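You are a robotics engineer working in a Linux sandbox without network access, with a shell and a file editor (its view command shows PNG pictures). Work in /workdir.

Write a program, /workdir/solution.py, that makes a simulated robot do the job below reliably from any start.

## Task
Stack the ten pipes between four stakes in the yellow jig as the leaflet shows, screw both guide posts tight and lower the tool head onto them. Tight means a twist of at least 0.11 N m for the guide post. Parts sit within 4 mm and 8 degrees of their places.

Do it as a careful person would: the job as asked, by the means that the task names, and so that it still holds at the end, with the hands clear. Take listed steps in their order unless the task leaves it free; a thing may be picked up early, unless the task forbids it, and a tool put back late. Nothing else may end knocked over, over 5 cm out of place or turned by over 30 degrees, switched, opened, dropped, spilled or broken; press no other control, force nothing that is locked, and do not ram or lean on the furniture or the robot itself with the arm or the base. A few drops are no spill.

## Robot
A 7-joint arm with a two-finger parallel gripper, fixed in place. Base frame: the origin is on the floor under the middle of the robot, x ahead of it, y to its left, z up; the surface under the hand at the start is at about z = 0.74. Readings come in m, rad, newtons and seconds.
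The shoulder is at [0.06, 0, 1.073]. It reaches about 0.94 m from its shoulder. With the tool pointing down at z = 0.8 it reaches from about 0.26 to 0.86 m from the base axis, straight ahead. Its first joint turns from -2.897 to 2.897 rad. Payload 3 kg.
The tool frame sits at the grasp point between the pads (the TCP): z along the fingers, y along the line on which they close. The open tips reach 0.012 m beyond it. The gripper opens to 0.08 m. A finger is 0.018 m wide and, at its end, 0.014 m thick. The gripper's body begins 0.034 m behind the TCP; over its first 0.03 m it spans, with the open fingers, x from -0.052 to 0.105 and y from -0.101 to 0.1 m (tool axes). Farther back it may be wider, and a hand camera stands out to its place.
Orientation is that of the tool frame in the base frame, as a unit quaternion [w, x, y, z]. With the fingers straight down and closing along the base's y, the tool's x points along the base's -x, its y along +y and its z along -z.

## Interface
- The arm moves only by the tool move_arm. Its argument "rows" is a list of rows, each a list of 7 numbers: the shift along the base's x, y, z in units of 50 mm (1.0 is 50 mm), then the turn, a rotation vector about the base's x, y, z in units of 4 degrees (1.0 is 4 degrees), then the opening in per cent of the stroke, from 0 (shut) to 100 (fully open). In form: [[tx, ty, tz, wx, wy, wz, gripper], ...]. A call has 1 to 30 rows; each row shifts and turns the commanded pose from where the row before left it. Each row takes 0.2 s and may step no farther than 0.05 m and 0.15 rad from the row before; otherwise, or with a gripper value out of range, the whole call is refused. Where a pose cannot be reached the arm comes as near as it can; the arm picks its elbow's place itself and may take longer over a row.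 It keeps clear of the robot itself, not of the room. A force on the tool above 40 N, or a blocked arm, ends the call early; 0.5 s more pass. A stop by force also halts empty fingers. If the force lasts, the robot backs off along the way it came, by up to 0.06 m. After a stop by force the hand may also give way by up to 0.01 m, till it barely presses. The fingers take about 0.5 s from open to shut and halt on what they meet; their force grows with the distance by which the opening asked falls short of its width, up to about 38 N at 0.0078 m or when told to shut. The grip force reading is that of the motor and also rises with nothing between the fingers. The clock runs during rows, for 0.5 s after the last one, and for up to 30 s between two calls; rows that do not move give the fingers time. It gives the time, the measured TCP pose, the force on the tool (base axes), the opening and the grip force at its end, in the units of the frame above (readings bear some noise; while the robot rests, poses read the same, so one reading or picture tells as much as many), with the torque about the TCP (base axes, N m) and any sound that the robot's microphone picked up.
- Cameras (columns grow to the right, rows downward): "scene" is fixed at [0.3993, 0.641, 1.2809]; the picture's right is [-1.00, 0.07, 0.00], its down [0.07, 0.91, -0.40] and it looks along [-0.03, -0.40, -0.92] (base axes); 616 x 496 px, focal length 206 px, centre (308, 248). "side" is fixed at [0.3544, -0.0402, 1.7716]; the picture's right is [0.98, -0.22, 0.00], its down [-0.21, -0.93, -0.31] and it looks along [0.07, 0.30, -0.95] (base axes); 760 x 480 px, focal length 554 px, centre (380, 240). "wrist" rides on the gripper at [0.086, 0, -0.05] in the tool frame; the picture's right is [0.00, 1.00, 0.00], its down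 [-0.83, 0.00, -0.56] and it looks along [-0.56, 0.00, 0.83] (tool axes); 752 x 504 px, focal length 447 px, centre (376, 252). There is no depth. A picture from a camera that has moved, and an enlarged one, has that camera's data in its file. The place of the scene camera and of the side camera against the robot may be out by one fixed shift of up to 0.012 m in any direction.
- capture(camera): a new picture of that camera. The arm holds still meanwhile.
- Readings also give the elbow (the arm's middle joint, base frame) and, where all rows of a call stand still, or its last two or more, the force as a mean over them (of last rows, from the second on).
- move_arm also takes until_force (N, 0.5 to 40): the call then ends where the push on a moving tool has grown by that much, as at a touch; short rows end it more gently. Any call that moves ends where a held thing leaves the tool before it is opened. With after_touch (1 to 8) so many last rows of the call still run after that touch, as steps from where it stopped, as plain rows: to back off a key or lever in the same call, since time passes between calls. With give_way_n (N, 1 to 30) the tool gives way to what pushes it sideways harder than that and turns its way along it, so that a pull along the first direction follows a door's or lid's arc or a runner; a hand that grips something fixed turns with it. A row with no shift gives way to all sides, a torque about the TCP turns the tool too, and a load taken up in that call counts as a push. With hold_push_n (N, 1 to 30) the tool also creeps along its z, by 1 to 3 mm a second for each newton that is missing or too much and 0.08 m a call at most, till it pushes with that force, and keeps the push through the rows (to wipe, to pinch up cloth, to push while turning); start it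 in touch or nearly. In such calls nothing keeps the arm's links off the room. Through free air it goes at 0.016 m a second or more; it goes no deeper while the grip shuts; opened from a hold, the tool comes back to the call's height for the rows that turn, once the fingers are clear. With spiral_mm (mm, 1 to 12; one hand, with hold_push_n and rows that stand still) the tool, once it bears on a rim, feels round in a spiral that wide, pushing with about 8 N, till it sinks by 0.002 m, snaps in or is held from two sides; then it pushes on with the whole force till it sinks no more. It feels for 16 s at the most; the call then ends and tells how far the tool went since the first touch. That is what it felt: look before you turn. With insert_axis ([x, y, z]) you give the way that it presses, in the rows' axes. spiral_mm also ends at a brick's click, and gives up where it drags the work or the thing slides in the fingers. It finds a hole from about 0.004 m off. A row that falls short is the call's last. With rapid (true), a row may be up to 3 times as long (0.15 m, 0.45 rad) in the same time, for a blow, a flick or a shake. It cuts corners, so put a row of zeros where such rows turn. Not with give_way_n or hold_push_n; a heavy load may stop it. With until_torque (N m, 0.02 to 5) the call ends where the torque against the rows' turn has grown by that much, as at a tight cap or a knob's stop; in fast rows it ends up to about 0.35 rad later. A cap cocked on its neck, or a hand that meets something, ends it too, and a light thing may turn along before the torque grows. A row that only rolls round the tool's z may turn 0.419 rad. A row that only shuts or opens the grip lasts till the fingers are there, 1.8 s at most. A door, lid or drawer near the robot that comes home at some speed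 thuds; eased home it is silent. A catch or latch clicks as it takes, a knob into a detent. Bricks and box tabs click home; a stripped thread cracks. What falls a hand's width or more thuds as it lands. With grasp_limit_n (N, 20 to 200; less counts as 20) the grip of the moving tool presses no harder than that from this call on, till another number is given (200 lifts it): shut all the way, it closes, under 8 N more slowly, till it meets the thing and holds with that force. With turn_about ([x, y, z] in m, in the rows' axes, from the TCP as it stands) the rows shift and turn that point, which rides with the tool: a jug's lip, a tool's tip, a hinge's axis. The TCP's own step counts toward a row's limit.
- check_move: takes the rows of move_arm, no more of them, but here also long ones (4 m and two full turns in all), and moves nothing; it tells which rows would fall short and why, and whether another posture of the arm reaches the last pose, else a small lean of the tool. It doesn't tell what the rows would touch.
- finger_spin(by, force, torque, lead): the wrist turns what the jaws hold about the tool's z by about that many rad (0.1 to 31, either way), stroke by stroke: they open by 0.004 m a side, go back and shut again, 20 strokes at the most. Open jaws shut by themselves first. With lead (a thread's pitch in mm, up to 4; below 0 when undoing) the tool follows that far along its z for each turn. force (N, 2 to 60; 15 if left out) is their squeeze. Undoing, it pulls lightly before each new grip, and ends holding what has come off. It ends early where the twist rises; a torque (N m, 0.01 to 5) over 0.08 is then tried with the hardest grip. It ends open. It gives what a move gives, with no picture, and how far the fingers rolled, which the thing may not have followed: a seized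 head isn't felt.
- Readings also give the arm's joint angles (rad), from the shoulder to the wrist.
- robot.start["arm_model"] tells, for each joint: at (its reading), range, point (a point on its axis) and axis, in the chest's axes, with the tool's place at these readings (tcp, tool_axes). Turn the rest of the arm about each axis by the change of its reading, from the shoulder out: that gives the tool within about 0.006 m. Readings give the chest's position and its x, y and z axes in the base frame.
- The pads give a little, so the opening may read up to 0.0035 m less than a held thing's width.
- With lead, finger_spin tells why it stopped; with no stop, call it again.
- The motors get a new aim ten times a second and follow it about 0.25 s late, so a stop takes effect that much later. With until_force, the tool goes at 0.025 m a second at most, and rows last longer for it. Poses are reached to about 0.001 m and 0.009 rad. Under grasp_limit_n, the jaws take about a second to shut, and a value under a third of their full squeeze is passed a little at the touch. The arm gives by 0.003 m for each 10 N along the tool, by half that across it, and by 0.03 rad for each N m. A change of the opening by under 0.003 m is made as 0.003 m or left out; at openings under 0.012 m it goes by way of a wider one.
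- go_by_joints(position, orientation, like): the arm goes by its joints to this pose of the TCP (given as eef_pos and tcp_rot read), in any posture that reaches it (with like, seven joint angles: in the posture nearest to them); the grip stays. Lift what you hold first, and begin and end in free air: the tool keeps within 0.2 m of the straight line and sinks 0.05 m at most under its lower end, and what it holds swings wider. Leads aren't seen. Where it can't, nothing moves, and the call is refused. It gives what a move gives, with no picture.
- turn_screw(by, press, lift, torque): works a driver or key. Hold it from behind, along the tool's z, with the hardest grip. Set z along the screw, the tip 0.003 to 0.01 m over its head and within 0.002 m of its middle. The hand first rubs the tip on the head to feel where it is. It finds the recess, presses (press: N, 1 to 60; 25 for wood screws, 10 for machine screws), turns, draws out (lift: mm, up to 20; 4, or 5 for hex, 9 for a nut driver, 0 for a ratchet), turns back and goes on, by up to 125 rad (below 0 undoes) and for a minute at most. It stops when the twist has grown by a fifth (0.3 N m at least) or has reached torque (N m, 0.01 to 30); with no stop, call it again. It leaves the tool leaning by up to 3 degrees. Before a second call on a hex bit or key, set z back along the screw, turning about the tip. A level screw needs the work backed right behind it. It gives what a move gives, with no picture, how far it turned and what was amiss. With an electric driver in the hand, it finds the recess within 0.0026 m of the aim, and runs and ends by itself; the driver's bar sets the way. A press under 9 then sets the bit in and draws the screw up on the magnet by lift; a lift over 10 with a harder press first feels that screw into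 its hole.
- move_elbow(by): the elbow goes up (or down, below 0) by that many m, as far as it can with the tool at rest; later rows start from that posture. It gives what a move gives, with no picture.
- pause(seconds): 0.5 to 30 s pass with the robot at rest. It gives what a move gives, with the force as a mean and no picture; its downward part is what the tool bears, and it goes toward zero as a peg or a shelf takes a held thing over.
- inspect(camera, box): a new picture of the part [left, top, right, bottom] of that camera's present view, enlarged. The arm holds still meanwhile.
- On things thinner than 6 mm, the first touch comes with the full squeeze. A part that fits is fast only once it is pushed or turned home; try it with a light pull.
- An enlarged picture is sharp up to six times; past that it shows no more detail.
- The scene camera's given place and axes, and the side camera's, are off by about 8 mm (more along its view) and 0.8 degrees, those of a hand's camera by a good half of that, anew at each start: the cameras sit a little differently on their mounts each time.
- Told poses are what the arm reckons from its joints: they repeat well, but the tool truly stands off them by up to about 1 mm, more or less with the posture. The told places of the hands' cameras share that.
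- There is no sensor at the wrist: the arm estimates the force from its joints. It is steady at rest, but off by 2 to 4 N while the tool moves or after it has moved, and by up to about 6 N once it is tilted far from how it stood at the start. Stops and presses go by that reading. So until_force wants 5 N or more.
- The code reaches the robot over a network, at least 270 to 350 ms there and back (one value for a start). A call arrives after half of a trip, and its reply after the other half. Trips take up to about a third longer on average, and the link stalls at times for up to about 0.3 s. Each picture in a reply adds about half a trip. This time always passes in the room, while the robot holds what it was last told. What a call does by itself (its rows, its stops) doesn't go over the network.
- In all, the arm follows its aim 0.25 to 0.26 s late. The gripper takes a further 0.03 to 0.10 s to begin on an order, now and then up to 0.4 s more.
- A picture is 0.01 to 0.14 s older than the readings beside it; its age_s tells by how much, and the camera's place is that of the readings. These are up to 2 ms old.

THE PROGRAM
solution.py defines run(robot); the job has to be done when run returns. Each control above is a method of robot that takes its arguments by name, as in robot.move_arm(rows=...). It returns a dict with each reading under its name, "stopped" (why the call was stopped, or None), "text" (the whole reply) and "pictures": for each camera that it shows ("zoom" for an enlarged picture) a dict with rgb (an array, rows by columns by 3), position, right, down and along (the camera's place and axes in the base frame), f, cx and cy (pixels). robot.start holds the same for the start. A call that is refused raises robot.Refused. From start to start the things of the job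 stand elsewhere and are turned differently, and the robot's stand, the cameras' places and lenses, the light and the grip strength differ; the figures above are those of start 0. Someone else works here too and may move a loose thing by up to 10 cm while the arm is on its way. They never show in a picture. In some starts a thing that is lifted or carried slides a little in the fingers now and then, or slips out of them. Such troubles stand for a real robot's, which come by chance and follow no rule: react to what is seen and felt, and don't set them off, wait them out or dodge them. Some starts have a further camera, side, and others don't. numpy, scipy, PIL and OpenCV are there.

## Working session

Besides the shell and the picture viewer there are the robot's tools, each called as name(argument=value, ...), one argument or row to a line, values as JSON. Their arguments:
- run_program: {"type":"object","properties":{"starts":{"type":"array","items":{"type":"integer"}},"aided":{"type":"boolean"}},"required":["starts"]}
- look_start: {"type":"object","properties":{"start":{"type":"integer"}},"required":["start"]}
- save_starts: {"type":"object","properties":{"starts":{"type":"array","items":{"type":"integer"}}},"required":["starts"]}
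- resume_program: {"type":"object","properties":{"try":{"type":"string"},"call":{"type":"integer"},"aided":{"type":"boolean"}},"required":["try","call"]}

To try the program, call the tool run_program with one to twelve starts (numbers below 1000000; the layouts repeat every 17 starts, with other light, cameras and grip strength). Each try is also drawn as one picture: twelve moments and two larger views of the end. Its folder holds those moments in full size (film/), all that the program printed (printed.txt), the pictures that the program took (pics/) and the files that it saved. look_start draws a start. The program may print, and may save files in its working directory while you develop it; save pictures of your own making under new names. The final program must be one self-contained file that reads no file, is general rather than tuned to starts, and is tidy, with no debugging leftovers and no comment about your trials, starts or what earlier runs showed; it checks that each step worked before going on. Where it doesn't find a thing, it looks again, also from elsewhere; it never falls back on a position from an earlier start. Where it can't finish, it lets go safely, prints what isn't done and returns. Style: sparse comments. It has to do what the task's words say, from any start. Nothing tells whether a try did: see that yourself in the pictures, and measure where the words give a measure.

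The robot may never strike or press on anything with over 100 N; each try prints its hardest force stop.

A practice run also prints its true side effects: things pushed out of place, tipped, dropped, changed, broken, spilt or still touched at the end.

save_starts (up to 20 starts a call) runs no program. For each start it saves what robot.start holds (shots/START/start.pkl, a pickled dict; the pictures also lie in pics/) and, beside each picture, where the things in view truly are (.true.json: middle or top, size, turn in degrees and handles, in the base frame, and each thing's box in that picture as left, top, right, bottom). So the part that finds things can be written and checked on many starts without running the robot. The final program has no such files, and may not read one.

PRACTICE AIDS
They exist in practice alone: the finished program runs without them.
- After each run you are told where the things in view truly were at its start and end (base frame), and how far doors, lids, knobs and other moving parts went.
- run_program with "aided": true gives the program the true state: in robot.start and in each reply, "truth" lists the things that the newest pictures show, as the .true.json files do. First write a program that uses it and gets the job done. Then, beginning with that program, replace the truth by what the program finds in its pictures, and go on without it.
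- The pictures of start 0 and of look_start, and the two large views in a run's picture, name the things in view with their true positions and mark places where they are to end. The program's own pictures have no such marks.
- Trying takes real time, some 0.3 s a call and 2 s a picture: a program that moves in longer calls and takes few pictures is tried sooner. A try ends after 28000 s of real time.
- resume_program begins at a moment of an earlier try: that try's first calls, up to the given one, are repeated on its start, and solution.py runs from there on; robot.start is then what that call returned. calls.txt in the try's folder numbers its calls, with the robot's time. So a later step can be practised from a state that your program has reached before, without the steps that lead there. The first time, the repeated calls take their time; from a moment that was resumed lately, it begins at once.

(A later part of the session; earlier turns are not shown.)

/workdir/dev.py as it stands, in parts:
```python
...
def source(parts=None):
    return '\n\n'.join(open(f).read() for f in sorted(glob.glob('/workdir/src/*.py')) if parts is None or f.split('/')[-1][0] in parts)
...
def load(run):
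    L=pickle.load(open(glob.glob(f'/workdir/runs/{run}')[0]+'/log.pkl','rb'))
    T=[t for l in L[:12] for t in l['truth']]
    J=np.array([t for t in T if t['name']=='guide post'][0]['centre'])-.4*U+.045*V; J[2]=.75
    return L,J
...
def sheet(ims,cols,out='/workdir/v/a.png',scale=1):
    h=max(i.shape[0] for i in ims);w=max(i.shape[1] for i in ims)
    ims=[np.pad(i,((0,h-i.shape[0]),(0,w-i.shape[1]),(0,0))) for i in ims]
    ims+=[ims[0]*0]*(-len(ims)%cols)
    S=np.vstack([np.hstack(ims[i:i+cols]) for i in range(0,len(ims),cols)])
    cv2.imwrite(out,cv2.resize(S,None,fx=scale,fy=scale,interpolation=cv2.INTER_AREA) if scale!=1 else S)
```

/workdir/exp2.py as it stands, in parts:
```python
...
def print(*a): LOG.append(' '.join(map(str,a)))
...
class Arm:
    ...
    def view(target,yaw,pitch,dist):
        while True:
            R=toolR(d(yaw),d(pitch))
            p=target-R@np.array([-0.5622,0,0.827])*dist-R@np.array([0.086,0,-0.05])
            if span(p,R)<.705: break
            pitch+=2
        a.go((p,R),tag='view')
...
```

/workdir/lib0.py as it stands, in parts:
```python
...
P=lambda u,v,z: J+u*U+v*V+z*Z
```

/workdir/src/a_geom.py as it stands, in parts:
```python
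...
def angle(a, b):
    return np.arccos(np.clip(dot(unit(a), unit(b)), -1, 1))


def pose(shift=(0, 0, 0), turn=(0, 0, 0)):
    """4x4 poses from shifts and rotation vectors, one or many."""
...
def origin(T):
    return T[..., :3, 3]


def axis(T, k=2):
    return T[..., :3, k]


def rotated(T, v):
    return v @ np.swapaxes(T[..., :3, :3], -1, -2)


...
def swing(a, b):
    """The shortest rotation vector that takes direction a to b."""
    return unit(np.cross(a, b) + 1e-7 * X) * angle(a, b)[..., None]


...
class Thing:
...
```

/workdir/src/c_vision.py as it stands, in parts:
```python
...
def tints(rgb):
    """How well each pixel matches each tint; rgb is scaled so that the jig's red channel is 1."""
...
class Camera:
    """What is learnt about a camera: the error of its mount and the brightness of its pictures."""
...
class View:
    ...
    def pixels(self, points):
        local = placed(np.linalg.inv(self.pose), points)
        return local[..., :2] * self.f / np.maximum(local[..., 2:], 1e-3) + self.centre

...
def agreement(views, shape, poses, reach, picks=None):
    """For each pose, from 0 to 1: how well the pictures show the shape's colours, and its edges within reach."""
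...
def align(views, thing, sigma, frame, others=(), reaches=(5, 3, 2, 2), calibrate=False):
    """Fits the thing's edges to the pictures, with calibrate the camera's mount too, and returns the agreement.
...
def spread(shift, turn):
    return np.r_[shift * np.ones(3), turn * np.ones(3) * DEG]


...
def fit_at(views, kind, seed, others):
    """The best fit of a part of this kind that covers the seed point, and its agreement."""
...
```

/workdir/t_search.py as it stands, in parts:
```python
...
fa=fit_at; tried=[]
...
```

```bash
cd /workdir; cat src/b_kit.py src/c_vision.py
```

```text
# ---------------------------------------------------------------- the hand

DOWN = pose(turn=np.pi * Y)
SIDES = (1, -1)
HAND_BODY = Shape([
    box((0, 0, -0.045), (0.042, 0.202, 0.022)),
    box((0, 0, -0.076), (0.064, 0.202, 0.048)),
    box((-0.04, 0, -0.075), (0.024, 0.036, 0.05)),
    box((0.068, 0, -0.068), (0.074, 0.05, 0.054)),
    rod(-0.2, -0.1, 0.1)], 0.1).surface(0.01)


@lru_cache(None)
def hand_points(opening):
    """Points on the hand in the tool frame, and the extra room that each of them wants."""
    fingers = Shape([box((0, side * (opening / 2 + thick / 2), z), (wide, thick, 0.024)) for side in SIDES
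                     for wide, thick, z in ((0.018, 0.014, 0), (0.021, 0.026, -0.024))], 0.1).surface(0.006)
    return np.r_[fingers, HAND_BODY], np.repeat([0, 0.003], [len(fingers), len(HAND_BODY)])


def backed(T, by):
    return T @ pose(-np.multiply.outer(by, Z))


# ---------------------------------------------------------------- the kit

Grasp = namedtuple("Grasp", "pose width opening cost exact")


def grasps(width, alongs, pitches, cost=0.0, exact=True, gaps=(0.006,)):
    """Tool poses in a part's frame, closing along its y. Only exact ones show the part well enough to seat it."""
    made = []
    for along, pitch, depth, gap in grid(alongs, np.array(pitches) * DEG, (0, 0.004, 0.007, 0.01), gaps):
        corner = 0.012 * abs(np.sin(pitch)) + 0.009 * abs(np.cos(pitch))
        if depth == 0 or (width < 0.04 and abs(pitch) > 40 * DEG and depth < corner - 0.0043):
            T = pose((-depth * np.sign(pitch), 0, along)) @ DOWN @ pose(turn=-pitch * Y)
            made.append(Grasp(T, width, width + 2 * gap, cost + 80 * depth + 400 * (gaps[0] - gap), exact))
    return made


def directions(step, lowest):
    """Poses whose z axes cover the sky down to that far from the zenith."""
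    return pose(turn=[tilt * (np.cos(a) * X + np.sin(a) * Y) for tilt in steps(0, lowest * DEG, step * DEG)
                      for a in steps(0, 2 * np.pi, step * DEG / (np.sin(tilt) + 1e-3))[1:]])


class Kind:
    """A sort of part: how it looks, how it can lie and how it can be held."""

    def __init__(self, name, count, solids, tint, girth, sure, holds, guesses, twins, lying, slide=0.004):
        self.name, self.count, self.shape, self.tint, self.girth = name, count, Shape(solids), tint, girth
        self.sure, self.guesses, self.twins, self.lying, self.slide = sure, guesses, twins, lying, slide
        self.round = len(twins) > 2
        self.long_axis = 2 if self.round else 1
        self.wobble = np.array([5, 5, 0 if self.round else 5])
        self.height = 0.24
        self.skin = self.shape.surface(0.008)
        self.core = np.outer(np.linspace(self.shape.low[2], self.shape.high[2], 12)[1:-1], Z)
        self.grasps = [g for g in holds if self.shape.distance(
            placed(backed(g.pose, steps(0, 0.03, 0.01)), hand_points(g.opening)[0])).min() > 0.0015]


SPINS = pose(turn=np.outer(np.r_[steps(-165, 180, 15), 7, -7, 22, -22], DEG * Z))
EITHER_END = np.r_[SPINS, pose(turn=np.pi * X) @ SPINS]
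TOP_DOWN, TIGHT = (0, 6, 12, 18, 25, 32), (0.006, 0.003)


def flat(height):
    return [pose(height * Z, np.pi / 2 * Y)]


STAKE = Kind(
    "stake", 4, [rod(-0.0357, 0.0357, 0.0118, BLUE), rod(-0.0375, 0.0375, 0.008, BLUE, drawn=False)], BLUE, 0.012, 0.45,
    grasps(0.012, [0.0235], TOP_DOWN)
    + grasps(0.012, (0.028, 0.02, 0.012, 0.004), (42, 48, 55), 0.5, gaps=TIGHT)
    + grasps(0.012, (0, 0.012, 0.022, 0.031), (90, 70, -70, -90), 0.5, False, TIGHT),
    directions(12, 90), EITHER_END, flat(0.006), slide=0.02)
PIPE = Kind(
    "pipe", 10, [rod(-0.0697, 0.0697, 0.0335, STEEL, bore=0.026)], STEEL, 0.034, 0.4,
    [Grasp(pose((-0.0045, 0, along)) @ DOWN @ pose(turn=-np.pi / 2 * Y), 0.0337, 0.0337 + 2 * gap,
           60 * abs(along) + 400 * (0.006 - gap), True) for along, gap in grid((0, 0.02, -0.02), TIGHT)]
    + grasps(0.0337, (0.04, 0.058), (0, 25, 48, 70, 90, -90), 2, False),
    directions(12, 90), EITHER_END, flat(0.017), slide=0.035)
POST = Kind(
    "guide post", 2, [rod(-0.1285, -0.1175, 0.01), rod(-0.1175, 0.0393, 0.0158), rod(-0.014, 0.014, 0.0236, BLACK),
                      rod(0.0393, 0.067, 0.01), rod(0.067, 0.0705, 0.005, drawn=False)], BLACK, 0.024, 0.45,
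    grasps(0.016, [0.0395], TOP_DOWN)
    + grasps(0.024, [0], (55, 60, 66, 73), 0.5, gaps=TIGHT)
    + grasps(0.016, [0.036], (42, 50), 3, gaps=TIGHT)
    + grasps(0.024, [0], (90, -70, -90), 0.8, False, TIGHT)
    + grasps(0.016, (-0.03, -0.045, -0.06), (90, 72, -72, -90), 0.5, False, TIGHT),
    directions(5, 115), SPINS, flat(0.012))
HEAD_RESTS = [pose(height * Z, turn * DEG * Y) for height, turn in ((0.065, 0), (0.024, 90), (0.022, 180))]
HEAD = Kind(
    "tool head", 1, [box((0, 0, 0), (0.0443, 0.0587, 0.0424), RED), box((0, 0, -0.026), (0.0178, 0.226, 0.0074)),
                     box((0, 0, -0.0328), (0.05, 0.056, 0.004)), box((0, 0, -0.05), (0.041, 0.04, 0.03), BLACK),
                     *(rod(-0.0294, -0.0164, 0.024, at=(0, side * 0.124), bore=0.0113) for side in SIDES)],
    RED, 0.045, 0.45, grasps(0.06, [0.006], steps(-140, 140, 10), gaps=(0.01,)),
    np.array([pose(turn=yaw * DEG * Z) @ pose(turn=roll * DEG * Y) for yaw, roll in
              grid(steps(5, 360, 5), (0, 90, 180))]), pose(turn=[0 * Z, np.pi * Z]), HEAD_RESTS)
KINDS = PIPE, STAKE, HEAD, POST

# The jig's frame: x along its plate, y away from the robot, z = 0 on top of the plate.
PLATE = 0.01
JIG = Shape([box((0, 0, -PLATE / 2), (0.2995, 0.1497, PLATE), YELLOW),
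             *(rod(0, 0.0217, 0.03, at=(side * 0.124, 0), bore=0.01) for side in SIDES),
             *(rod(0, 0.0217, 0.024, YELLOW, at=at, bore=0.012) for at in grid((0.083, -0.083), (0.045, -0.045))),
             *(box((0, side * 0.045, 0.013), (0.14, 0.02, 0.026), drawn=False) for side in SIDES)], 0.008)
SOCKET = Shape([box((0, 0, 0.002), (0.04, 0.065, 0.004), drawn=False), rod(0, 0.0245, 0.024)])
CRADLE = Shape([box((side * 0.045, 0, high / 2), (wide, long, high)) for side in SIDES
                for wide, long, high in ((0.026, 0.064, 0.005), (0.021, 0.034, 0.024))], 0.1)
# ---------------------------------------------------------------- vision

def ramp(value, low, high):
    return np.clip((value - low) / (high - low), 0, 1)


def tints(rgb):
    """How well each pixel matches each tint; rgb is scaled so that the jig's red channel is 1."""
    r, g, b = np.moveaxis(rgb + 0.03, -1, 0)
    light, warm, rosy, sandy = (r + g + b) / 3, (r - b) / (r + b), (r - g) / (r + g), (g - b) / (g + b)
    return np.stack([
        np.ones_like(r),
        ramp(sandy, 0.27, 0.38) * ramp(rosy, 0.25, 0.18),
        ramp(-warm, 0.22, 0.38) * ramp(b - r, 0.15, 0.28),
        ramp(warm, 0.21, 0.13) * ramp(warm, -0.2, -0.1) * ramp(light, 0.62, 0.46),
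        ramp(light, 0.34, 0.2) * ramp(warm, 0.32, 0.22) * ramp(warm, -0.25, -0.15),
        ramp(rosy - np.maximum(sandy, 0), 0.1, 0.22)], -1)


class Camera:
    """What is learnt about a camera: the error of its mount and the brightness of its pictures."""

    def __init__(self):
        self.mount, self.light = np.zeros(6), 190.0


class View:
    def __init__(self, picture, camera, rows=None):
        self.camera, self.rgb, self.f = camera, picture["rgb"], picture["f"]
        self.centre = np.array([picture["cx"], picture["cy"]]) - 0.5
        self.size = np.array([self.rgb.shape[1], rows or self.rgb.shape[0]])
        axes = np.stack([picture["right"], picture["down"], picture["along"]], 1)
        self.told = pose(picture["position"], Rotation.from_matrix(axes).as_rotvec())
        smooth = cv2.GaussianBlur(self.rgb.astype(np.float32), (0, 0), 0.7) / camera.light
        self.colour, self.tints = np.sqrt(smooth + 0.02), (255 * tints(smooth)).astype(np.uint8)

    @property
    def pose(self):
        return self.told @ pose(self.camera.mount[:3], self.camera.mount[3:])

    def pixels(self, points):
        local = placed(np.linalg.inv(self.pose), points)
        return local[..., :2] * self.f / np.maximum(local[..., 2:], 1e-3) + self.centre

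    def shows(self, pixels):
        return ((pixels > 2) & (pixels < self.size - 3)).all(-1)

    def on_level(self, pixels, z):
        T = self.pose
        rays = rotated(T, np.c_[(pixels - self.centre) / self.f, np.ones(len(pixels))])
        return origin(T) + rays * (z - T[2, 3]) / np.minimum(rays[:, 2:], -1e-3)

    def sample(self, pixels, tint):
        """Colour, and the match with the given tints, at a table of pixels."""
        where = pixels.astype(np.float32)
        nearest = np.clip(np.rint(where).astype(int), 0, self.size - 1)
        colour = cv2.remap(self.colour, where, None, cv2.INTER_LINEAR, borderMode=cv2.BORDER_REPLICATE)
        return colour, self.tints[nearest[..., 1], nearest[..., 0], tint] / 255


def in_sight(view, thing, others):
    """Which of the thing's edge points the picture can show."""
    eye = origin(view.pose)
    points, _, weight, _, _ = thing.shape.outline(thing.pose, eye)
    keep = (weight > 0) & view.shows(view.pixels(points))
    way = 0.003 + 0.17 * np.linspace(0, 1, 36)[:, None] ** 1.5
    lines = points[keep, None] + unit(eye - points[keep])[:, None] * way
    keep[keep] = np.min([t.distance(lines, 0.0).min(1) for t in (thing, *others)], 0) > -4e-4
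    return keep


def agreement(views, shape, poses, reach, picks=None):
    """For each pose, from 0 to 1: how well the pictures show the shape's colours, and its edges within reach."""
    total, count = 0, 8
    for view, pick in zip(views, picks or [slice(None, None, 3)] * len(views)):
        points, normal, weight, rim, tint = shape.outline(poses, origin(view.pose), pick)
        if not len(tint):
            continue
        inner, outer = view.pixels(points - reach * normal), view.pixels(points + reach * normal)
        (a, match_a), (b, match_b) = view.sample(inner, tint), view.sample(outer, tint)
        contrast = np.tanh(np.linalg.norm(a - b, axis=-1) / 0.15)
        match = np.where(rim, match_a * (1 - 0.4 * match_b * (tint != PLAIN)), np.maximum(match_a, match_b))
        weight = weight * view.shows(inner)
        total = total + (weight * match * np.where(tint == PLAIN, contrast, 0.3 + 0.7 * contrast)).sum(1)
        count = count + weight.sum(1)
    return total / count + np.zeros(len(poses))


def settle(views, thing, sigma, frame):
    """Moves the thing, by a random search, to the pose nearby that agrees best with the pictures."""
    rng, start = np.random.default_rng(0), np.linalg.inv(frame) @ thing.pose
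    mean, spread = np.zeros(6), np.diag(np.square(sigma))
    for reach in (0.005, 0.004, 0.003, 0.003, 0.002, 0.002, 0.0015, 0.001):
        tries = np.r_[[mean], rng.multivariate_normal(mean, spread, 160)]
        scores = agreement(views, thing.shape, frame @ pose(tries[:, :3], tries[:, 3:]) @ start, reach)
        best = tries[np.argsort(-scores)[:16]]
        mean, spread = best.mean(0), 0.3 * spread + 0.7 * np.cov(best.T)
    thing.pose = frame @ pose(mean[:3], mean[3:]) @ start


def edge_offsets(view, shape, T, reach, keep):
    """How many pixels outward of each edge point the picture has its edge."""
    points, normal, weight, rim, tint = shape.outline(T, origin(view.pose), keep)
    scale = view.f / np.linalg.norm(points - origin(view.pose), axis=1)
    s = steps(-reach - 1.5, reach + 1.5, 0.5)
    pixels = view.pixels(points[:, None] + normal[:, None] * (s / scale[:, None])[..., None])
    colour, match = view.sample(pixels, tint[:, None])
    slope = np.linalg.norm(colour[:, 2:] - colour[:, :-2], axis=-1)
    before, at, after = slope[:, 1:-3], slope[:, 2:-2], slope[:, 3:-1]
    tinted = np.where((rim & (tint != PLAIN))[:, None], match[:, :-6] * (1 - 0.7 * match[:, 6:]), 1)
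    merit = (at >= before) * (at > after) * np.sqrt(at) * (0.15 + tinted) * np.exp(-0.5 * (s[3:-3] / reach) ** 2)
    k = np.arange(len(points)), merit.argmax(1)
    offset = s[3:-3][k[1]] + 0.25 * (before[k] - after[k]) / np.minimum(before[k] - 2 * at[k] + after[k], -1e-6)
    found = (merit[k] > 0) & (at[k] > 0.02)
    return points, normal * scale[:, None], np.where(found, offset, 99.0), weight * view.shows(pixels[:, len(s) // 2])


def align(views, thing, sigma, frame, others=(), reaches=(5, 3, 2, 2), calibrate=False):
    """Fits the thing's edges to the pictures, with calibrate the camera's mount too, and returns the agreement.

    sigma says how far it may shift along and turn about the frame's axes."""
    start, camera = np.linalg.inv(frame) @ thing.pose, views[0].camera
    prior = 1 / np.maximum(np.r_[sigma, np.repeat([0.006, 0.012], 3) * calibrate], 1e-7) ** 2
    x, keeps = np.zeros(12), [in_sight(view, thing, others) for view in views]
    if not np.any(keeps):
        return 0.0
    for reach in reaches:
        rows = []
        for view, keep in zip(views, keeps):
            if keep.any():
                points, normal, offset, weight = edge_offsets(view, thing.shape, thing.pose, reach, keep)
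                own, cameras = (np.c_[normal @ F[:3, :3], np.cross(points - origin(F), normal) @ F[:3, :3]]
                                for F in (frame, view.pose))
                rows.append(np.c_[own, -cameras, offset, weight * min(1, 60 / keep.sum())])
        rows = np.concatenate(rows)
        J, offset, weight, step = rows[:, :12], rows[:, 12], rows[:, 13], np.zeros(12)
        for spread in np.geomspace(reach, max(0.5, reach / 5), 6):
            w = weight / (1 + ((offset - J @ step) / spread) ** 2) ** 2
            step = np.linalg.solve(J.T * w @ J + np.diag(prior), J.T @ (w * offset) - prior * x)
        x += step
        thing.pose = frame @ pose(x[:3], x[3:6]) @ start
        camera.mount = camera.mount + step[6:] * calibrate
    return agreement(views, thing.shape, thing.pose[None], 0.0012, keeps)[0]


def spread(shift, turn):
    return np.r_[shift * np.ones(3), turn * np.ones(3) * DEG]


def locate(views, thing, sigma, frame, others):
    """Refines a pose that is about right, widening the search if that pays; returns the agreement."""
    rival = Thing(thing.shape, thing.pose)
    score = align(views, thing, sigma, frame, others)
    settle(views, rival, 2.5 * sigma, frame)
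    rival_score = align(views, rival, sigma, frame, others)
    if rival_score > score + 0.05:
        thing.pose, score = rival.pose, rival_score
    return score


def fit_at(views, kind, seed, others):
    """The best fit of a part of this kind that covers the seed point, and its agreement."""
    guesses = shifted(kind.guesses, seed)
    scores = agreement(views, kind.shape, guesses, 0.004)
    fits = []
    for _ in range(3):
        best = guesses[scores.argmax()]
        part = Thing(kind.shape, best, kind)
        settle(views, part, spread(np.array([0.004, 0.004, kind.slide]), kind.wobble), best)
        if kind is STAKE and abs(part.pose[2, 2]) > 0.99:
            # Its foot is hidden in a socket, so only the top tells how high it stands.
            part.pose = shifted(part.pose, (TABLE + 0.045 - part.pose[2, 3]) * Z)
        fits.append((align(views, part, spread(0.004, 3), part.pose, others, (8, 5, 3, 2)), part))
        scores[dot(axis(guesses, kind.long_axis), axis(best, kind.long_axis)) > 0.95] = 0
    return max(fits, key=lambda fit: fit[0])


def search(views, kind, wanted, frame, half, others):
    """Finds up to so many parts of a kind in a box of the bench, where all pictures show their tint."""
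    cell = max(0.004, kind.girth / 5)
    ranges = steps(-half[0], half[0], cell), steps(-half[1], half[1], cell), steps(0, kind.height, cell)
    points = placed(frame, grid(*ranges))
    total, count = np.zeros(len(points)), np.full(len(points), 0.5)
    for view in views:
        pixels = view.pixels(points)
        shown = view.shows(pixels)
        column, row = np.rint(pixels[shown]).astype(int).T
        total[shown] += view.tints[row, column, kind.tint] / 255
        count += shown
    votes = ((total / count) ** 2 * (count > 2)).reshape([len(r) for r in ranges])
    votes = ndimage.gaussian_filter(votes, kind.girth / 4 / cell).ravel()
    points, votes = points[votes > 0.12], votes[votes > 0.12]
    for other in others:
        if other.kind:
            votes[other.distance(points) < 0.003] = 0
    found = []
    for _ in range(2 * wanted + 12):
        if not votes.any() or sum(score > kind.sure + 0.1 for score, _ in found) >= wanted:
            break
        seed = points[votes.argmax()]
        known = [*others, *(part for _, part in found)]
        score, part = fit_at(views, kind, seed, known)
        votes[np.linalg.norm(points - seed, axis=1) < kind.girth] = 0
        core = placed(part.pose, kind.core)
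        if score > kind.sure and core[:, 2].min() > TABLE and all(
                np.mean(other.distance(core) < 0) < 0.2 for other in known if other.kind):
            found.append((score, part))
            votes[part.distance(points) < 0.008] = 0
    return [part for _, part in sorted(found, key=lambda fit: -fit[0])[:wanted]]
```

```bash
cd /workdir; cat dev.py t_search.py; cat exp2.py
```

```text
import pickle,glob,sys,time,numpy as np,cv2
np.set_printoptions(precision=4,suppress=True,linewidth=170)
def source(parts=None):
    return '\n\n'.join(open(f).read() for f in sorted(glob.glob('/workdir/src/*.py')) if parts is None or f.split('/')[-1][0] in parts)
U=np.array([1,-1,0])/2**.5; V=np.array([1,1,0])/2**.5
def load(run):
    L=pickle.load(open(glob.glob(f'/workdir/runs/{run}')[0]+'/log.pkl','rb'))
    T=[t for l in L[:12] for t in l['truth']]
    J=np.array([t for t in T if t['name']=='guide post'][0]['centre'])-.4*U+.045*V; J[2]=.75
    return L,J
def draw(view,things,k=2,crop=None,hid=None):
    im=cv2.resize(np.ascontiguousarray(view.rgb[...,::-1]),None,fx=k,fy=k,interpolation=cv2.INTER_CUBIC)
    for t in things:
        P,_,w,_,_=t.shape.outline(t.pose,view.pose[:3,3]); P=P[w>0]
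        if hid and len(P): P=P[~hid(P,view.pose[:3,3],things)]
        for p in view.pixels(P):
            if abs(p).max()<3000: cv2.circle(im,tuple(np.round(((p+.5)*k-.5)*16).astype(int).tolist()),14,(0,255,0),-1,cv2.LINE_AA,4)
    if crop: im=im[int(crop[1]*k):int(crop[3]*k),int(crop[0]*k):int(crop[2]*k)]
    return im
def sheet(ims,cols,out='/workdir/v/a.png',scale=1):
    h=max(i.shape[0] for i in ims);w=max(i.shape[1] for i in ims)
    ims=[np.pad(i,((0,h-i.shape[0]),(0,w-i.shape[1]),(0,0))) for i in ims]
    ims+=[ims[0]*0]*(-len(ims)%cols)
    S=np.vstack([np.hstack(ims[i:i+cols]) for i in range(0,len(ims),cols)])
    cv2.imwrite(out,cv2.resize(S,None,fx=scale,fy=scale,interpolation=cv2.INTER_AREA) if scale!=1 else S)
from dev import *
t0=time.time(); exec(source('abc')); print('load',time.time()-t0,[(k.name,len(k.grasps),len(k.guesses),len(k.shape.edges)) for k in KINDS],len(HAND_BODY))
cal=pickle.load(open('cal.pkl','rb'))
fa=fit_at; tried=[]
def fit_at(*a):
    r=fa(*a); tried.append(r); return r
for r in [r for r in cal if r[-3:] in sys.argv[1:]]:
    L,J=load(r); cam=Camera(); cam.mount=cal[r][0]
    v=View(L[2]['pic'],cam,380); cam.light=float(np.median(v.rgb[...,0][v.tints[...,YELLOW]>200]))
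    views=[View(l['pic'],cam,380) for l in L[:16] if l['tag'] in('jig','survey')]
    jig=Thing(JIG,cal[r][1]); F=jig.pose@pose(-PLATE*Z); things=[jig]; T=[t for l in L[:12] for t in l['truth']]
    for k in KINDS:
        t0=time.time(); tried.clear(); f=search(views,k,k.count,F,(.55,.24),things); things+=f
        tr=np.array([t['centre'] for t in T if k.name in t['name']])
        if k is POST: tr=np.r_[tr[:1],tr[:1]+.09*V]+.0285*Z
        if k is HEAD: tr=tr+.022*Z
        e=np.array([min((origin(p.pose)-tr),key=np.linalg.norm) for p in f]).reshape(-1,3)*1000
        print(r[-3:],k.name,len(f),'t%.1f'%(time.time()-t0),'ok',np.round([s for s,p in tried if p in f],2),'no',np.round([s for s,p in tried if p not in f],2),'maxerr',abs(e).max(0).round(1) if len(e) else '','z',e[:,2].mean().round(1))
import numpy as np, cv2, pickle
from scipy.spatial.transform import Rotation as Rot
import builtins
LOG=[]
def print(*a): LOG.append(' '.join(map(str,a)))
np.set_printoptions(precision=4,suppress=True,linewidth=150)
d=np.radians
def quat_R(q): return Rot.from_quat([q[1],q[2],q[3],q[0]]).as_matrix()
def toolR(yaw,pitch=0.0,roll=0.0):
    c,s=np.cos(yaw),np.sin(yaw)
    R=np.array([[-c,-s,0],[-s,c,0],[0,0,-1.0]])
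    return R@Rot.from_rotvec([roll,0,0]).as_matrix()@Rot.from_rotvec([0,-pitch,0]).as_matrix()
def span(p,R):
    F=p-.207*R[:,2]-[.06,0,1.073]; h=F@R[:,2]
    return np.hypot(np.linalg.norm(F-h*R[:,2])-.088,h)
class Arm:
    def __init__(s,robot,g=100):
        s.r=robot; s.last=robot.start; s.g=g; s.log=[]; s.cp,s.cR=s.p,s.R; s.truth=robot.start.get('truth')
    @property
    def p(s): return np.array(s.last['eef_pos'])
    @property
    def R(s): return quat_R(s.last['tcp_rot'])
    def say(s,tag):
        l=s.last; print(tag,l['time'],'F',l['contact_force'],'w',l['width'],l['gripper_force'],(l['stopped'] or '')[:150],[x for x in l['text'].split('\n') if 'sound' in x or 'heard' in x or 'short' in x or 'micro' in x] or '')
    def sync(s): s.cp,s.cR=s.p,s.R
    def go(s,*way,g=None,step=0.04,hold=0,tag='',**kw):
        if g is not None: s.g=g
        rows=[];cp,cR=s.cp,s.cR
        for p,R in way:
            dd=p-cp; w=Rot.from_matrix(R@cR.T).as_rotvec()
            n=int(max(1,np.ceil(np.linalg.norm(dd)/step),np.ceil(np.linalg.norm(w)/0.14)))
            rows+=[list(dd/n/0.05)+list(np.degrees(w)/n/4)+[s.g]]*n; cp,cR=np.array(p),R
        rows+=[[0]*6+[s.g]]*hold
        while rows:
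            s.last=s.r.move_arm(rows=rows[:30],**kw); rows=rows[30:]
            if s.last['stopped']: break
        e=s.p-cp; er=Rot.from_matrix(s.R@cR.T).as_rotvec()
        s.say('%s go z %.4f span %.3f err %s %s'%(tag,s.p[2],span(cp,cR),np.round(e*1000,1),np.round(np.degrees(er),1)))
        if s.last['stopped'] or np.linalg.norm(e)>.004: s.sync()
        else: s.cp,s.cR=cp+.2*e,Rot.from_rotvec(.2*er).as_matrix()@cR
        return s.last
    def grip(s,g,n=1,**kw):
        s.g=g; s.last=s.r.move_arm(rows=[[0]*6+[g]]*n,**kw); s.say('grip')
    def cap(s,tag,box=None,cam='wrist'):
        r=s.r.capture(camera=cam) if box is None else s.r.inspect(camera=cam,box=box)
        p=dict(list(r['pictures'].values())[0]); s.truth=r.get('truth')
        s.log.append(dict(tag=tag,pic=p,pos=s.last['eef_pos'],rot=s.last['tcp_rot'],width=s.last['width'],truth=s.truth))
    def save(s): pickle.dump(s.log,open('log.pkl','wb'))
U=np.array([1,-1,0])/2**.5; V=np.array([1,1,0])/2**.5; Z=np.array([0,0,1.])
def things(t): return t['things'] if isinstance(t,dict) else t
def run(robot):
    a=Arm(robot)
    try: job(robot,a)
    finally:
        a.save(); open('log.txt','w').write('\n'.join(LOG)); builtins.print([l[:40] for l in LOG if 'LOST' in l or 'MOVED' in l])
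def job(robot,a):
    T=things(a.truth)
    J=np.array([t for t in T if t['name']=='guide post'][0]['centre'])-.4*U+.045*V; J[2]=0
    P=lambda u,v,z: J+u*U+v*V+z*Z
    def view(target,yaw,pitch,dist):
        while True:
            R=toolR(d(yaw),d(pitch))
            p=target-R@np.array([-0.5622,0,0.827])*dist-R@np.array([0.086,0,-0.05])
            if span(p,R)<.705: break
            pitch+=2
        a.go((p,R),tag='view')
    def head():
        t=[t for t in things(a.truth) if 'head' in t['name']][0]
        return np.array(t['centre'])*[1,1,0],(t['yaw']+45+90)%180-90
    a.go((P(0,-.1,1.12),toolR(d(45)))); a.cap('over')
    for yaw,pitch,dist in [(-35,-10,.34),(45,-25,.3),(125,-10,.34),(45,5,.3)]:
        view(P(0,0,0.76),yaw,pitch,dist); a.cap('jig')
    h,hy=head()
    if (h-J)@V+.124*abs(np.sin(d(hy)))>-.07:
        R=toolR(d(45+hy)); a.go((h+.88*Z,R),g=100); a.cap('headsrc'); a.go((h+.813*Z,R)); a.grip(0); a.go((h+.83*Z,R)); a.cap('headheld')
        R=toolR(d(45)); a.go((P(0,-.155,.83),R)); a.go((P(0,-.155,.81),R),until_force=6); a.grip(100); a.go((P(0,-.155,.95),R))
    def around(c,tag,dist=.40):
        a.go((a.cp*[1,1,0]+1.12*Z,a.cR))
        for yaw in ((-30,45,120) if (c-J)@U>0 else (120,45,-20)):
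            view(c,yaw,-10,dist); a.cap(tag)
        a.cap(tag+'scene',cam='scene')
        a.go((a.cp*[1,1,0]+1.12*Z,toolR(d(45))))
    around(P(.33,0,.78),'survey',.46); around(P(-.33,0,.78),'survey')
    for v,(su,sv) in zip([-.0825,-.0275,.0275,.0825],[(.083,.045),(-.083,.045),(.083,-.045),(-.083,-.045)]):
        p=P(-.4,v,.807); t=0
        while span(p,toolR(d(45),d(t)))>.708: t+=1
        R=toolR(d(45),d(t)); print('STAKE',v,t)
        a.go((p+.11*Z,R),(p+.04*Z,R),g=40); a.cap('stakesrc')
        a.go((p,R)); a.grip(0)
        q=P(su,sv,.807+.006)
        a.go((p+.10*Z,R),(q+.095*Z,R),(q+.03*Z,R)); a.cap('stakeheld')
        if a.last['width']<.005 or a.last['stopped']: print('LOST stake',a.p); around(p*[1,1,0]+.76*Z,'lost',.32); continue
        a.go((q+.03*Z,R))
        a.go((q-.004*Z,R),until_force=7); a.grip(40); a.go((q+.1*Z,R)); a.cap('stakeput')
    pitch=.0387; rise=.0276; z0=.790
    seats=[(1.5,0,0,0),(.5,0,-.012,0),(-.5,0,-.012,0),(-1.5,0,0,27),(1,1,0,0),(0,1,-.012,0),(-1,1,-.012,0),(.5,2,0,0),(-.5,2,-.012,0),(0,3,0,0)]
    src=[(-.259,-.128),(-.262,-.064),(-.2665,0),(-.263,.064),(-.2665,.128),(.2655,-.128),(.260,-.064),(.261,0),(.2578,.064),(.267,.128)]
    for (u,v),(k,row,shift,roll) in zip(src,seats):
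        c=P(u,v,.7715); yaw=135 if u<0 else -45; sg=1 if u<0 else -1
        t=15 if v>.1 else 0
        while span(c-.0045*toolR(d(yaw),0,d(sg*t))[:,2],toolR(d(yaw),0,d(sg*t)))>.711 and t<32: t+=1
        R=toolR(d(yaw),0,d(sg*t)); print('PIPE',u,v,t,R[:,2]@V)
        assert R[:,2]@V>=-1e-6
        p=c-.0045*R[:,2]; top=max(.87,z0+row*rise+.06)
        a.go((p*[1,1,0]+(top+.02)*Z-.03*R[:,2],R),(p-.05*R[:,2],R),g=58); a.cap('pipesrc')
        a.go((p,R)); a.grip(0)
        R2=toolR(d(45),0,d(roll)); 
        if roll and R2[:,2]@U<0: R2=toolR(d(45),0,d(-roll))
        lift=.0085 if roll else (.0073 if row==0 else .0053) if shift else 0
        q=P(k*pitch+shift,0,z0+row*rise+lift)-.0045*R2[:,2]
        a.go((p-.03*R[:,2],R),((p-.03*R[:,2])*[1,1,0]+top*Z,R),(q*[1,1,0]+top*Z,R2),(q+.015*Z,R2)); a.cap('pipeheld')
        if a.last['width']<.02 or a.last['stopped']: print('LOST pipe',a.p); around(a.p*[1,1,0]+.76*Z,'lost',.36); continue
        a.go((q-(0 if roll else .004)*Z,R2),until_force=6)
        a.grip(48); a.go((a.cp-.03*R2[:,2],R2),step=.005); a.go((q+.09*Z,toolR(d(45)))); a.cap('pipeput')
    for v,bu in ((-.045,-.124),(.045,.124)):
        p=P(.4,v,.922); t=0; yaw=20
        while span(p+.04*Z,toolR(d(yaw),d(t)))>.708: t+=1
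        R=toolR(d(yaw),d(t)); print('POST',v,t)
        a.go((a.cp*[1,1,0]+1.03*Z,a.cR),(p+.1*Z-.03*R[:,2],R),(p-.05*R[:,2]+.01*Z,R),g=45); a.cap('postsrc')
        a.go((p-.02*R[:,2],R),(p,R)); a.grip(0)
        q=P(bu,0,.922+.0126)
        a.go((p+.02*Z,R),(p+.04*Z,R),(P(.36,v,1.0),R),(P(.2,0,1.08 if bu<0 else 1.0),R),(q*[1,1,0]+(1.08 if bu<0 else 1.0)*Z,R),(q+.015*Z,R)); a.cap('postheld')
        if a.last['width']<.005 or a.last['stopped']: print('LOST post',a.p); around(p*[1,1,0]+.76*Z,'lost',.46); continue
        a.go((q+.015*Z,R))
        a.go((q-.006*Z,R),until_force=6)
        if t:
            q=a.cp; a.grip(45); a.cap('postfree'); R=toolR(d(yaw)); a.go((q+.002*Z,R)); a.cap('postfree')
        for i in range(3):
            a.last=robot.finger_spin(by=30,force=30,torque=0.14,lead=1.5); a.say('spin z %.4f'%a.p[2]); print(a.last['text'].split('\n')[-3:])
            if 'rose' in a.last['text']: break
        a.sync(); a.cap('posttight'); a.go((a.cp+.09*Z,a.cR),g=45)
        j7=a.last['joint angles'][6]; y=np.arctan2(-a.cR[1,0],-a.cR[0,0]); az=np.arctan2(a.cp[1],a.cp[0]-.06)
        y+=2*np.pi*np.round((az-j7-y)/2/np.pi)
        a.go(*[(a.cp,toolR(y+(d(45)-y)*k/3)) for k in(1,2,3)]); a.cap('postput')
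    a.go((P(0,-.15,1.03),toolR(d(45)))); a.cap('headfind')
    h,hy=head(); t=20 if (h-J)@V>-.135 else 0
    R=toolR(d(45+hy),d(t)); a.go((h+.813*Z-.07*R[:,2],R),g=100); a.cap('headsrc')
    h2,hy2=head(); print('MOVED' if np.linalg.norm(h-h2)>.003 else '',h,hy,h2,hy2); h=h2; R=toolR(d(45+hy2),d(t))
    a.go((h+.813*Z-.04*R[:,2],R),(h+.813*Z,R)); a.grip(0)
    R2=toolR(d(45),d(t)); q=P(0,0,.813+.154)
    a.go((h+.85*Z,R),(h+1.02*Z,R2),(q+.05*Z,R2),(q+.04*Z,R2)); a.cap('headheld')
    if a.last['width']<.02 or a.last['stopped']: print('LOST head',a.p); around(a.p*[1,1,0]+.76*Z,'lost',.46); return
    a.go((q+.04*Z,R2)); a.go((q-.005*Z,R2),until_force=8); a.grip(100); a.go((q+.1*Z,R2)); a.cap('headput')
    view(P(0,0,.85),45,15,.35); a.cap('end')
```

```bash
cd /workdir; cat > t_mask.py <<'E'
from dev import *
exec(source('abc'))
cal=pickle.load(open('cal.pkl','rb'))
r=[r for r in cal if r[-3:]==sys.argv[1]][0]
L,J=load(r); cam=Camera(); cam.mount=cal[r][0]
v=View(L[2]['pic'],cam,380); cam.light=float(np.median(v.rgb[...,0][v.tints[...,YELLOW]>200])); print(cam.light)
views=[View(l['pic'],cam,380) for l in L[:16] if l['tag'] in('survey',)]
ims=[]
for i in (1,3):
    v=views[i]; ims.append(v.rgb[...,::-1]); ims.append(v.tints[...,[BLUE,STEEL,BLACK]])
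sheet(ims,2)
E
python t_mask.py 201
```

```text
218.0
```

View /workdir/v/a.png

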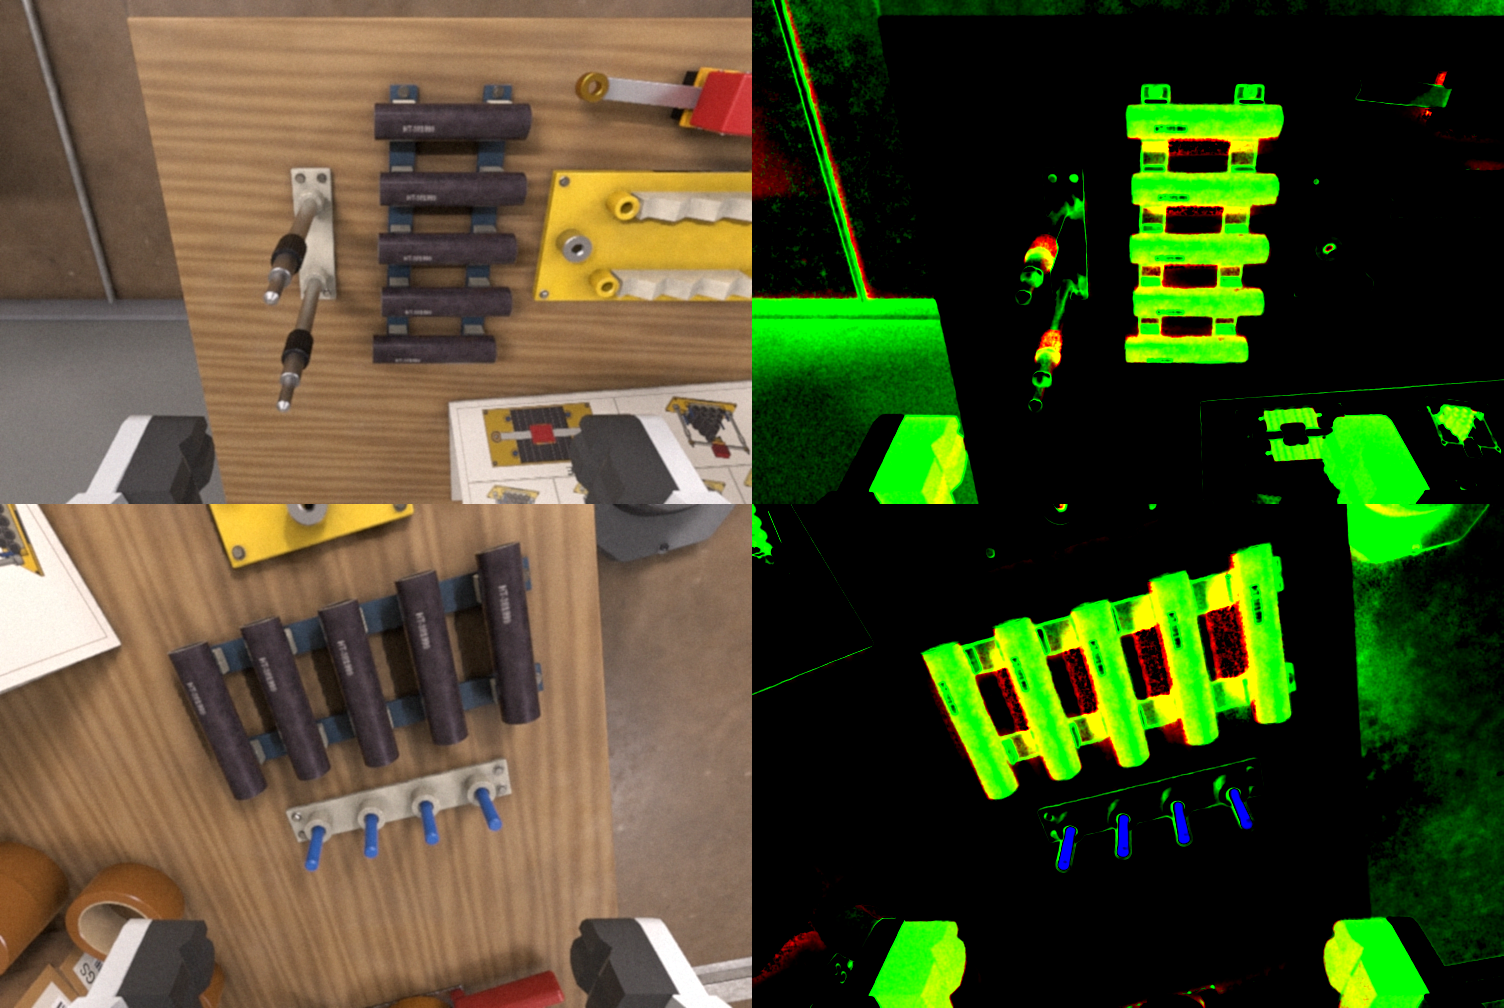

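```bash
cd /workdir; cat > t_true.py <<'E'
from dev import *
exec(source('abc'))
cal=pickle.load(open('cal.pkl','rb'))
r=[r for r in cal if r[-3:]==sys.argv[1]][0]
L,J=load(r); cam=Camera(); cam.mount=cal[r][0]
v=View(L[2]['pic'],cam,380); cam.light=float(np.median(v.rgb[...,0][v.tints[...,YELLOW]>200])); print(cam.light)
views=[View(l['pic'],cam,380) for l in L[:16] if l['tag'] in('jig','survey')]
jig=Thing(JIG,cal[r][1]); F=jig.pose@pose(-PLATE*Z)
T={}
for l in L[:12]:
    for t in l['truth']: T[(t['name'],tuple(np.round(t['centre'],2)))]=t
for t in T.values():
    c=np.array(t['centre'])
    if 'pipe' in t['name']: k=PIPE; P=pose(c,swing(Z,U))
    elif 'stake' in t['name']: k=STAKE; P=pose(c)
    elif 'post' in t['name']: k=POST; P=pose(c+.0285*Z)
    else: continue
    th=Thing(k.shape,P,k)
    a=[agreement(views,k.shape,P[None],x)[0] for x in (.004,.002,.001)]
    s=align(views,th,spread(.004,3),th.pose,[jig],(8,5,3,2))
    s2,p=fit_at(views,k,c+(.0285*Z if k is POST else 0),[jig])
    print(t['name'],np.round(a,2),'%.2f'%s,((origin(th.pose)-origin(P))*1000).round(1),'fit %.2f'%s2,((origin(p.pose)-origin(P))*1000).round(1),(angle(axis(p.pose),axis(P))/DEG).round(0))
E
python t_true.py 201
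```

```text
218.0
short pipe [0.66 0.56 0.41] 0.49 [0.1 0.1 0.7] fit 0.49 [0.1 0.1 0.7] 180.0
short pipe [0.63 0.45 0.27] 0.38 [0.2 1.4 0.8] fit 0.39 [0.2 1.6 0.9] 0.0
short pipe [0.67 0.56 0.44] 0.51 [-0.3  0.1  0.5] fit 0.50 [-0.3  0.1  0.4] 179.0
short pipe [0.7  0.54 0.36] 0.45 [0.4 0.3 0.9] fit 0.43 [0.6 0.3 0.9] 179.0
short pipe [0.71 0.59 0.44] 0.51 [-0.1 -0.6  0.2] fit 0.51 [-0.2 -0.6  0.3] 1.0
short pipe [0.69 0.53 0.38] 0.43 [ 0.5 -0.2  1.5] fit 0.43 [ 0.5 -0.3  1.8] 179.0
short pipe [0.73 0.62 0.44] 0.52 [ 0.6 -1.1  0.5] fit 0.52 [ 0.6 -1.1  0.5] 1.0
short pipe [0.68 0.52 0.38] 0.44 [ 0.5 -0.9  1. ] fit 0.44 [ 0.7 -1.1  1.1] 179.0
short pipe [0.71 0.54 0.33] 0.39 [-0.7 -1.9  2. ] fit 0.40 [-0.5 -1.8  1.7] 178.0
short pipe [0.69 0.49 0.33] 0.39 [ 0.8 -0.6  0.7] fit 0.38 [ 0.8 -0.6  0.6] 180.0
blue stake [0.56 0.44 0.23] 0.39 [-0.3  1.1  0.6] fit 0.40 [-0.9  1.6  0.6] 3.0
blue stake [0.56 0.48 0.28] 0.39 [ 0.3 -1.2  0.8] fit 0.46 [0.8 2.7 0.8] 6.0
blue stake [0.58 0.45 0.25] 0.40 [-0.6 -0.8  0.8] fit 0.43 [1.8 2.7 0.9] 7.0
blue stake [0.6  0.44 0.21] 0.36 [ 0.2 -0.3  0.8] fit 0.40 [2.7 3.3 0.6] 9.0
guide post [0.65 0.57 0.44] 0.57 [-0.6 -0.8  1. ] fit 0.57 [-0.6 -0.9  1. ] 1.0
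```

```bash
cd /workdir; python - <<'E'
import re
s=open('src/c_vision.py').read()
s=s.replace("""        inner, outer = view.pixels(points - reach * normal), view.pixels(points + reach * normal)
""","""        across = normal * np.hypot(reach, 2.5 * np.linalg.norm(origin(poses[0]) - origin(view.pose)) / view.f)
        inner, outer = view.pixels(points - across), view.pixels(points + across)
""").replace("thing.pose[None], 0.0012, keeps)","thing.pose[None], 0, keeps)")
open('src/c_vision.py','w').write(s)
s=open('t_search.py').read()
s=s.replace("r=fa(*a); tried.append(r); return r","r=fa(*a); tried.append(r); seeds.append(a[2]); return r").replace("tried=[]","tried=[]; seeds=[]; import os").replace("tried.clear();","tried.clear(); seeds.clear();")
s+="""        if os.environ.get('D')==k.name:
            for (sc,p),sd in zip(tried,seeds):
                print('   seed',(rotated(np.linalg.inv(F),min(sd-tr,key=np.linalg.norm))*1000).round(),'%.2f'%sc,(rotated(np.linalg.inv(F),min(origin(p.pose)-tr,key=np.linalg.norm))*1000).round(),rotated(np.linalg.inv(F),axis(p.pose)).round(2))
"""
open('t_search.py','w').write(s)
E
python t_true.py 201; D=pipe python t_search.py 201
```

```text
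218.0
short pipe [0.69 0.61 0.58] 0.61 [0.1 0.1 0.7] fit 0.62 [-0.3  0.6  0.9] 180.0
short pipe [0.65 0.57 0.54] 0.52 [0.2 1.4 0.8] fit 0.54 [0.2 1.2 0.8] 179.0
short pipe [0.69 0.65 0.61] 0.64 [-0.3  0.1  0.5] fit 0.63 [-0.3 -0.   0.5] 1.0
short pipe [0.71 0.65 0.61] 0.62 [0.4 0.3 0.9] fit 0.63 [0.4 0.4 1. ] 179.0
short pipe [0.73 0.67 0.63] 0.65 [-0.1 -0.6  0.2] fit 0.65 [-0.1 -0.7  0.4] 1.0
short pipe [0.71 0.65 0.61] 0.63 [ 0.5 -0.2  1.5] fit 0.62 [ 0.5 -0.3  1.7] 1.0
short pipe [0.72 0.71 0.68] 0.70 [ 0.6 -1.1  0.5] fit 0.70 [ 0.7 -1.1  0.4] 179.0
short pipe [0.68 0.63 0.6 ] 0.64 [ 0.5 -0.9  1. ] fit 0.65 [ 0.9 -1.1  0.9] 1.0
short pipe [0.72 0.68 0.64] 0.61 [-0.7 -1.9  2. ] fit 0.61 [-0.7 -1.8  2. ] 178.0
short pipe [0.7  0.63 0.59] 0.63 [ 0.8 -0.6  0.7] fit 0.63 [ 0.7 -0.5  0.7] 0.0
blue stake [0.57 0.51 0.49] 0.55 [-0.3  1.1  0.6] fit 0.56 [0.1 2.7 0.8] 5.0
blue stake [0.57 0.54 0.51] 0.57 [ 0.3 -1.2  0.8] fit 0.60 [0.8 2.7 0.7] 6.0
blue stake [0.58 0.56 0.54] 0.59 [-0.6 -0.8  0.8] fit 0.64 [1.7 2.6 0.9] 7.0
blue stake [0.6  0.57 0.54] 0.63 [ 0.2 -0.3  0.8] fit 0.66 [2.7 3.  1. ] 9.0
guide post [0.68 0.63 0.59] 0.68 [-0.6 -0.8  1. ] fit 0.68 [-0.6 -0.9  1.1] 1.0
load 1.0886387825012207 [('pipe', 38, 172, 136), ('stake', 214, 172, 68), ('tool head', 22, 216, 658), ('guide post', 144, 1219, 198)] 1640
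201 pipe 10 t17.3 ok [0.52 0.57 0.56 0.46 0.42 0.48 0.41 0.48 0.48 0.5 ] no [0.48 0.52 0.5  0.41 0.42 0.49 0.5  0.49 0.49 0.5  0.49 0.48 0.47 0.51 0.46 0.41 0.49 0.44 0.47 0.53 0.52 0.52] maxerr [192.6 230.7 181.4] z 23.6
   seed [-39.  11. -30.] 0.52 [ 2. -0.  0.] [ 0.94 -0.07  0.32]
   seed [-44.   1. -30.] 0.48 [-48.  -6. -50.] [-0.09  0.09  0.99]
   seed [-38.   5. -16.] 0.57 [-1. -5.  7.] [ 0.97 -0.12  0.22]
   seed [-42.   1. -10.] 0.56 [-1. -2.  7.] [ 0.97 -0.07  0.23]
   seed [-47.   4. -10.] 0.52 [-48. -12. -50.] [-0.09  0.22  0.97]
   seed [-46.  -3.  10.] 0.50 [-45.   6. -56.] [-0.18 -0.12  0.98]
   seed [ 41.  11. -30.] 0.41 [ 36.  21. -17.] [-0.21  0.65  0.73]
   seed [ 44.  14. -30.] 0.46 [ 48.   3. -18.] [0.03 1.   0.04]
   seed [-51.   1.   4.] 0.42 [-51.  24. -32.] [-0.07  0.61  0.79]
   seed [ 26.  15. -30.] 0.49 [ 22.  13. -41.] [ 0.52 -0.27  0.81]
   seed [ 40.  -4. -30.] 0.50 [ 41.   3. -67.] [-0.01 -0.05  1.  ]
   seed [-26.  -2.  10.] 0.49 [ -6.  31. -46.] [-0.38 -0.5   0.78]
   seed [-42.  -4.  10.] 0.42 [-53. -10.  11.] [ 0.13  0.99 -0.12]
   seed [-36.   5.   4.] 0.49 [-21.  14. -46.] [-0.6  -0.2   0.77]
   seed [ -5.   4. -30.] 0.50 [  1.   2. -13.] [ 0.97 -0.04  0.24]
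   seed [-42.  -6.  24.] 0.49 [-31.  -2.   8.] [ 0.09 -0.28  0.96]
   seed [ 49.  19. -30.] 0.48 [ 3. -2.  4.] [-0.81 -0.28  0.51]
   seed [41.  4.  4.] 0.41 [22. 10. 36.] [-0.46  0.23  0.86]
   seed [ 45.  22. -30.] 0.48 [ 50.  20. -44.] [-0.58 -0.31  0.75]
   seed [-13.   4.   4.] 0.47 [-10.  -3. -12.] [0.52 0.16 0.84]
   seed [ 36.  19. -30.] 0.51 [ 24.  18. -39.] [ 0.5  -0.38  0.78]
   seed [-36.   2.   4.] 0.46 [-39.  21. -49.] [-0.24 -0.36  0.9 ]
   seed [-42.   1.  -3.] 0.41 [-45. -13. -16.] [ 0.06 -0.99 -0.1 ]
   seed [-35.  16. -30.] 0.49 [-24.  33. -42.] [-0.46 -0.55  0.7 ]
   seed [51.  1.  4.] 0.44 [ 54.  -5. -11.] [-0.02  1.   -0.04]
   seed [ 46.  19. -30.] 0.48 [2. 0. 5.] [-0.83 -0.14  0.54]
   seed [-43.  22. -30.] 0.47 [-43.  26. -51.] [-0.19 -0.43  0.88]
   seed [-17.   1.  -3.] 0.48 [-0. -0.  4.] [ 0.95 -0.02  0.31]
   seed [-45. -15.  24.] 0.53 [ -7.   8. -19.] [-0.74 -0.29  0.6 ]
   seed [290. -25. 177.] 0.50 [299. -25. 181.] [ 1.   -0.03  0.06]
   seed [-47.   4.  30.] 0.52 [-49. -12. -51.] [-0.1   0.22  0.97]
   seed [-20.  -3. -30.] 0.52 [-28. -12. -45.] [-0.42  0.22  0.88]
201 stake 4 t2.3 ok [0.66 0.59 0.64 0.56] no [] maxerr [2.7 3.  0.9] z 0.9
201 tool head 1 t2.1 ok [0.84] no [] maxerr [0.1 0.2 0. ] z 0.0
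201 guide post 2 t13.1 ok [0.69 0.5 ] no [0.56 0.54 0.57 0.59 0.54 0.53 0.52 0.49 0.52 0.57 0.53 0.61 0.53 0.61] maxerr [546.1 451.5 128.3] z -63.7
```

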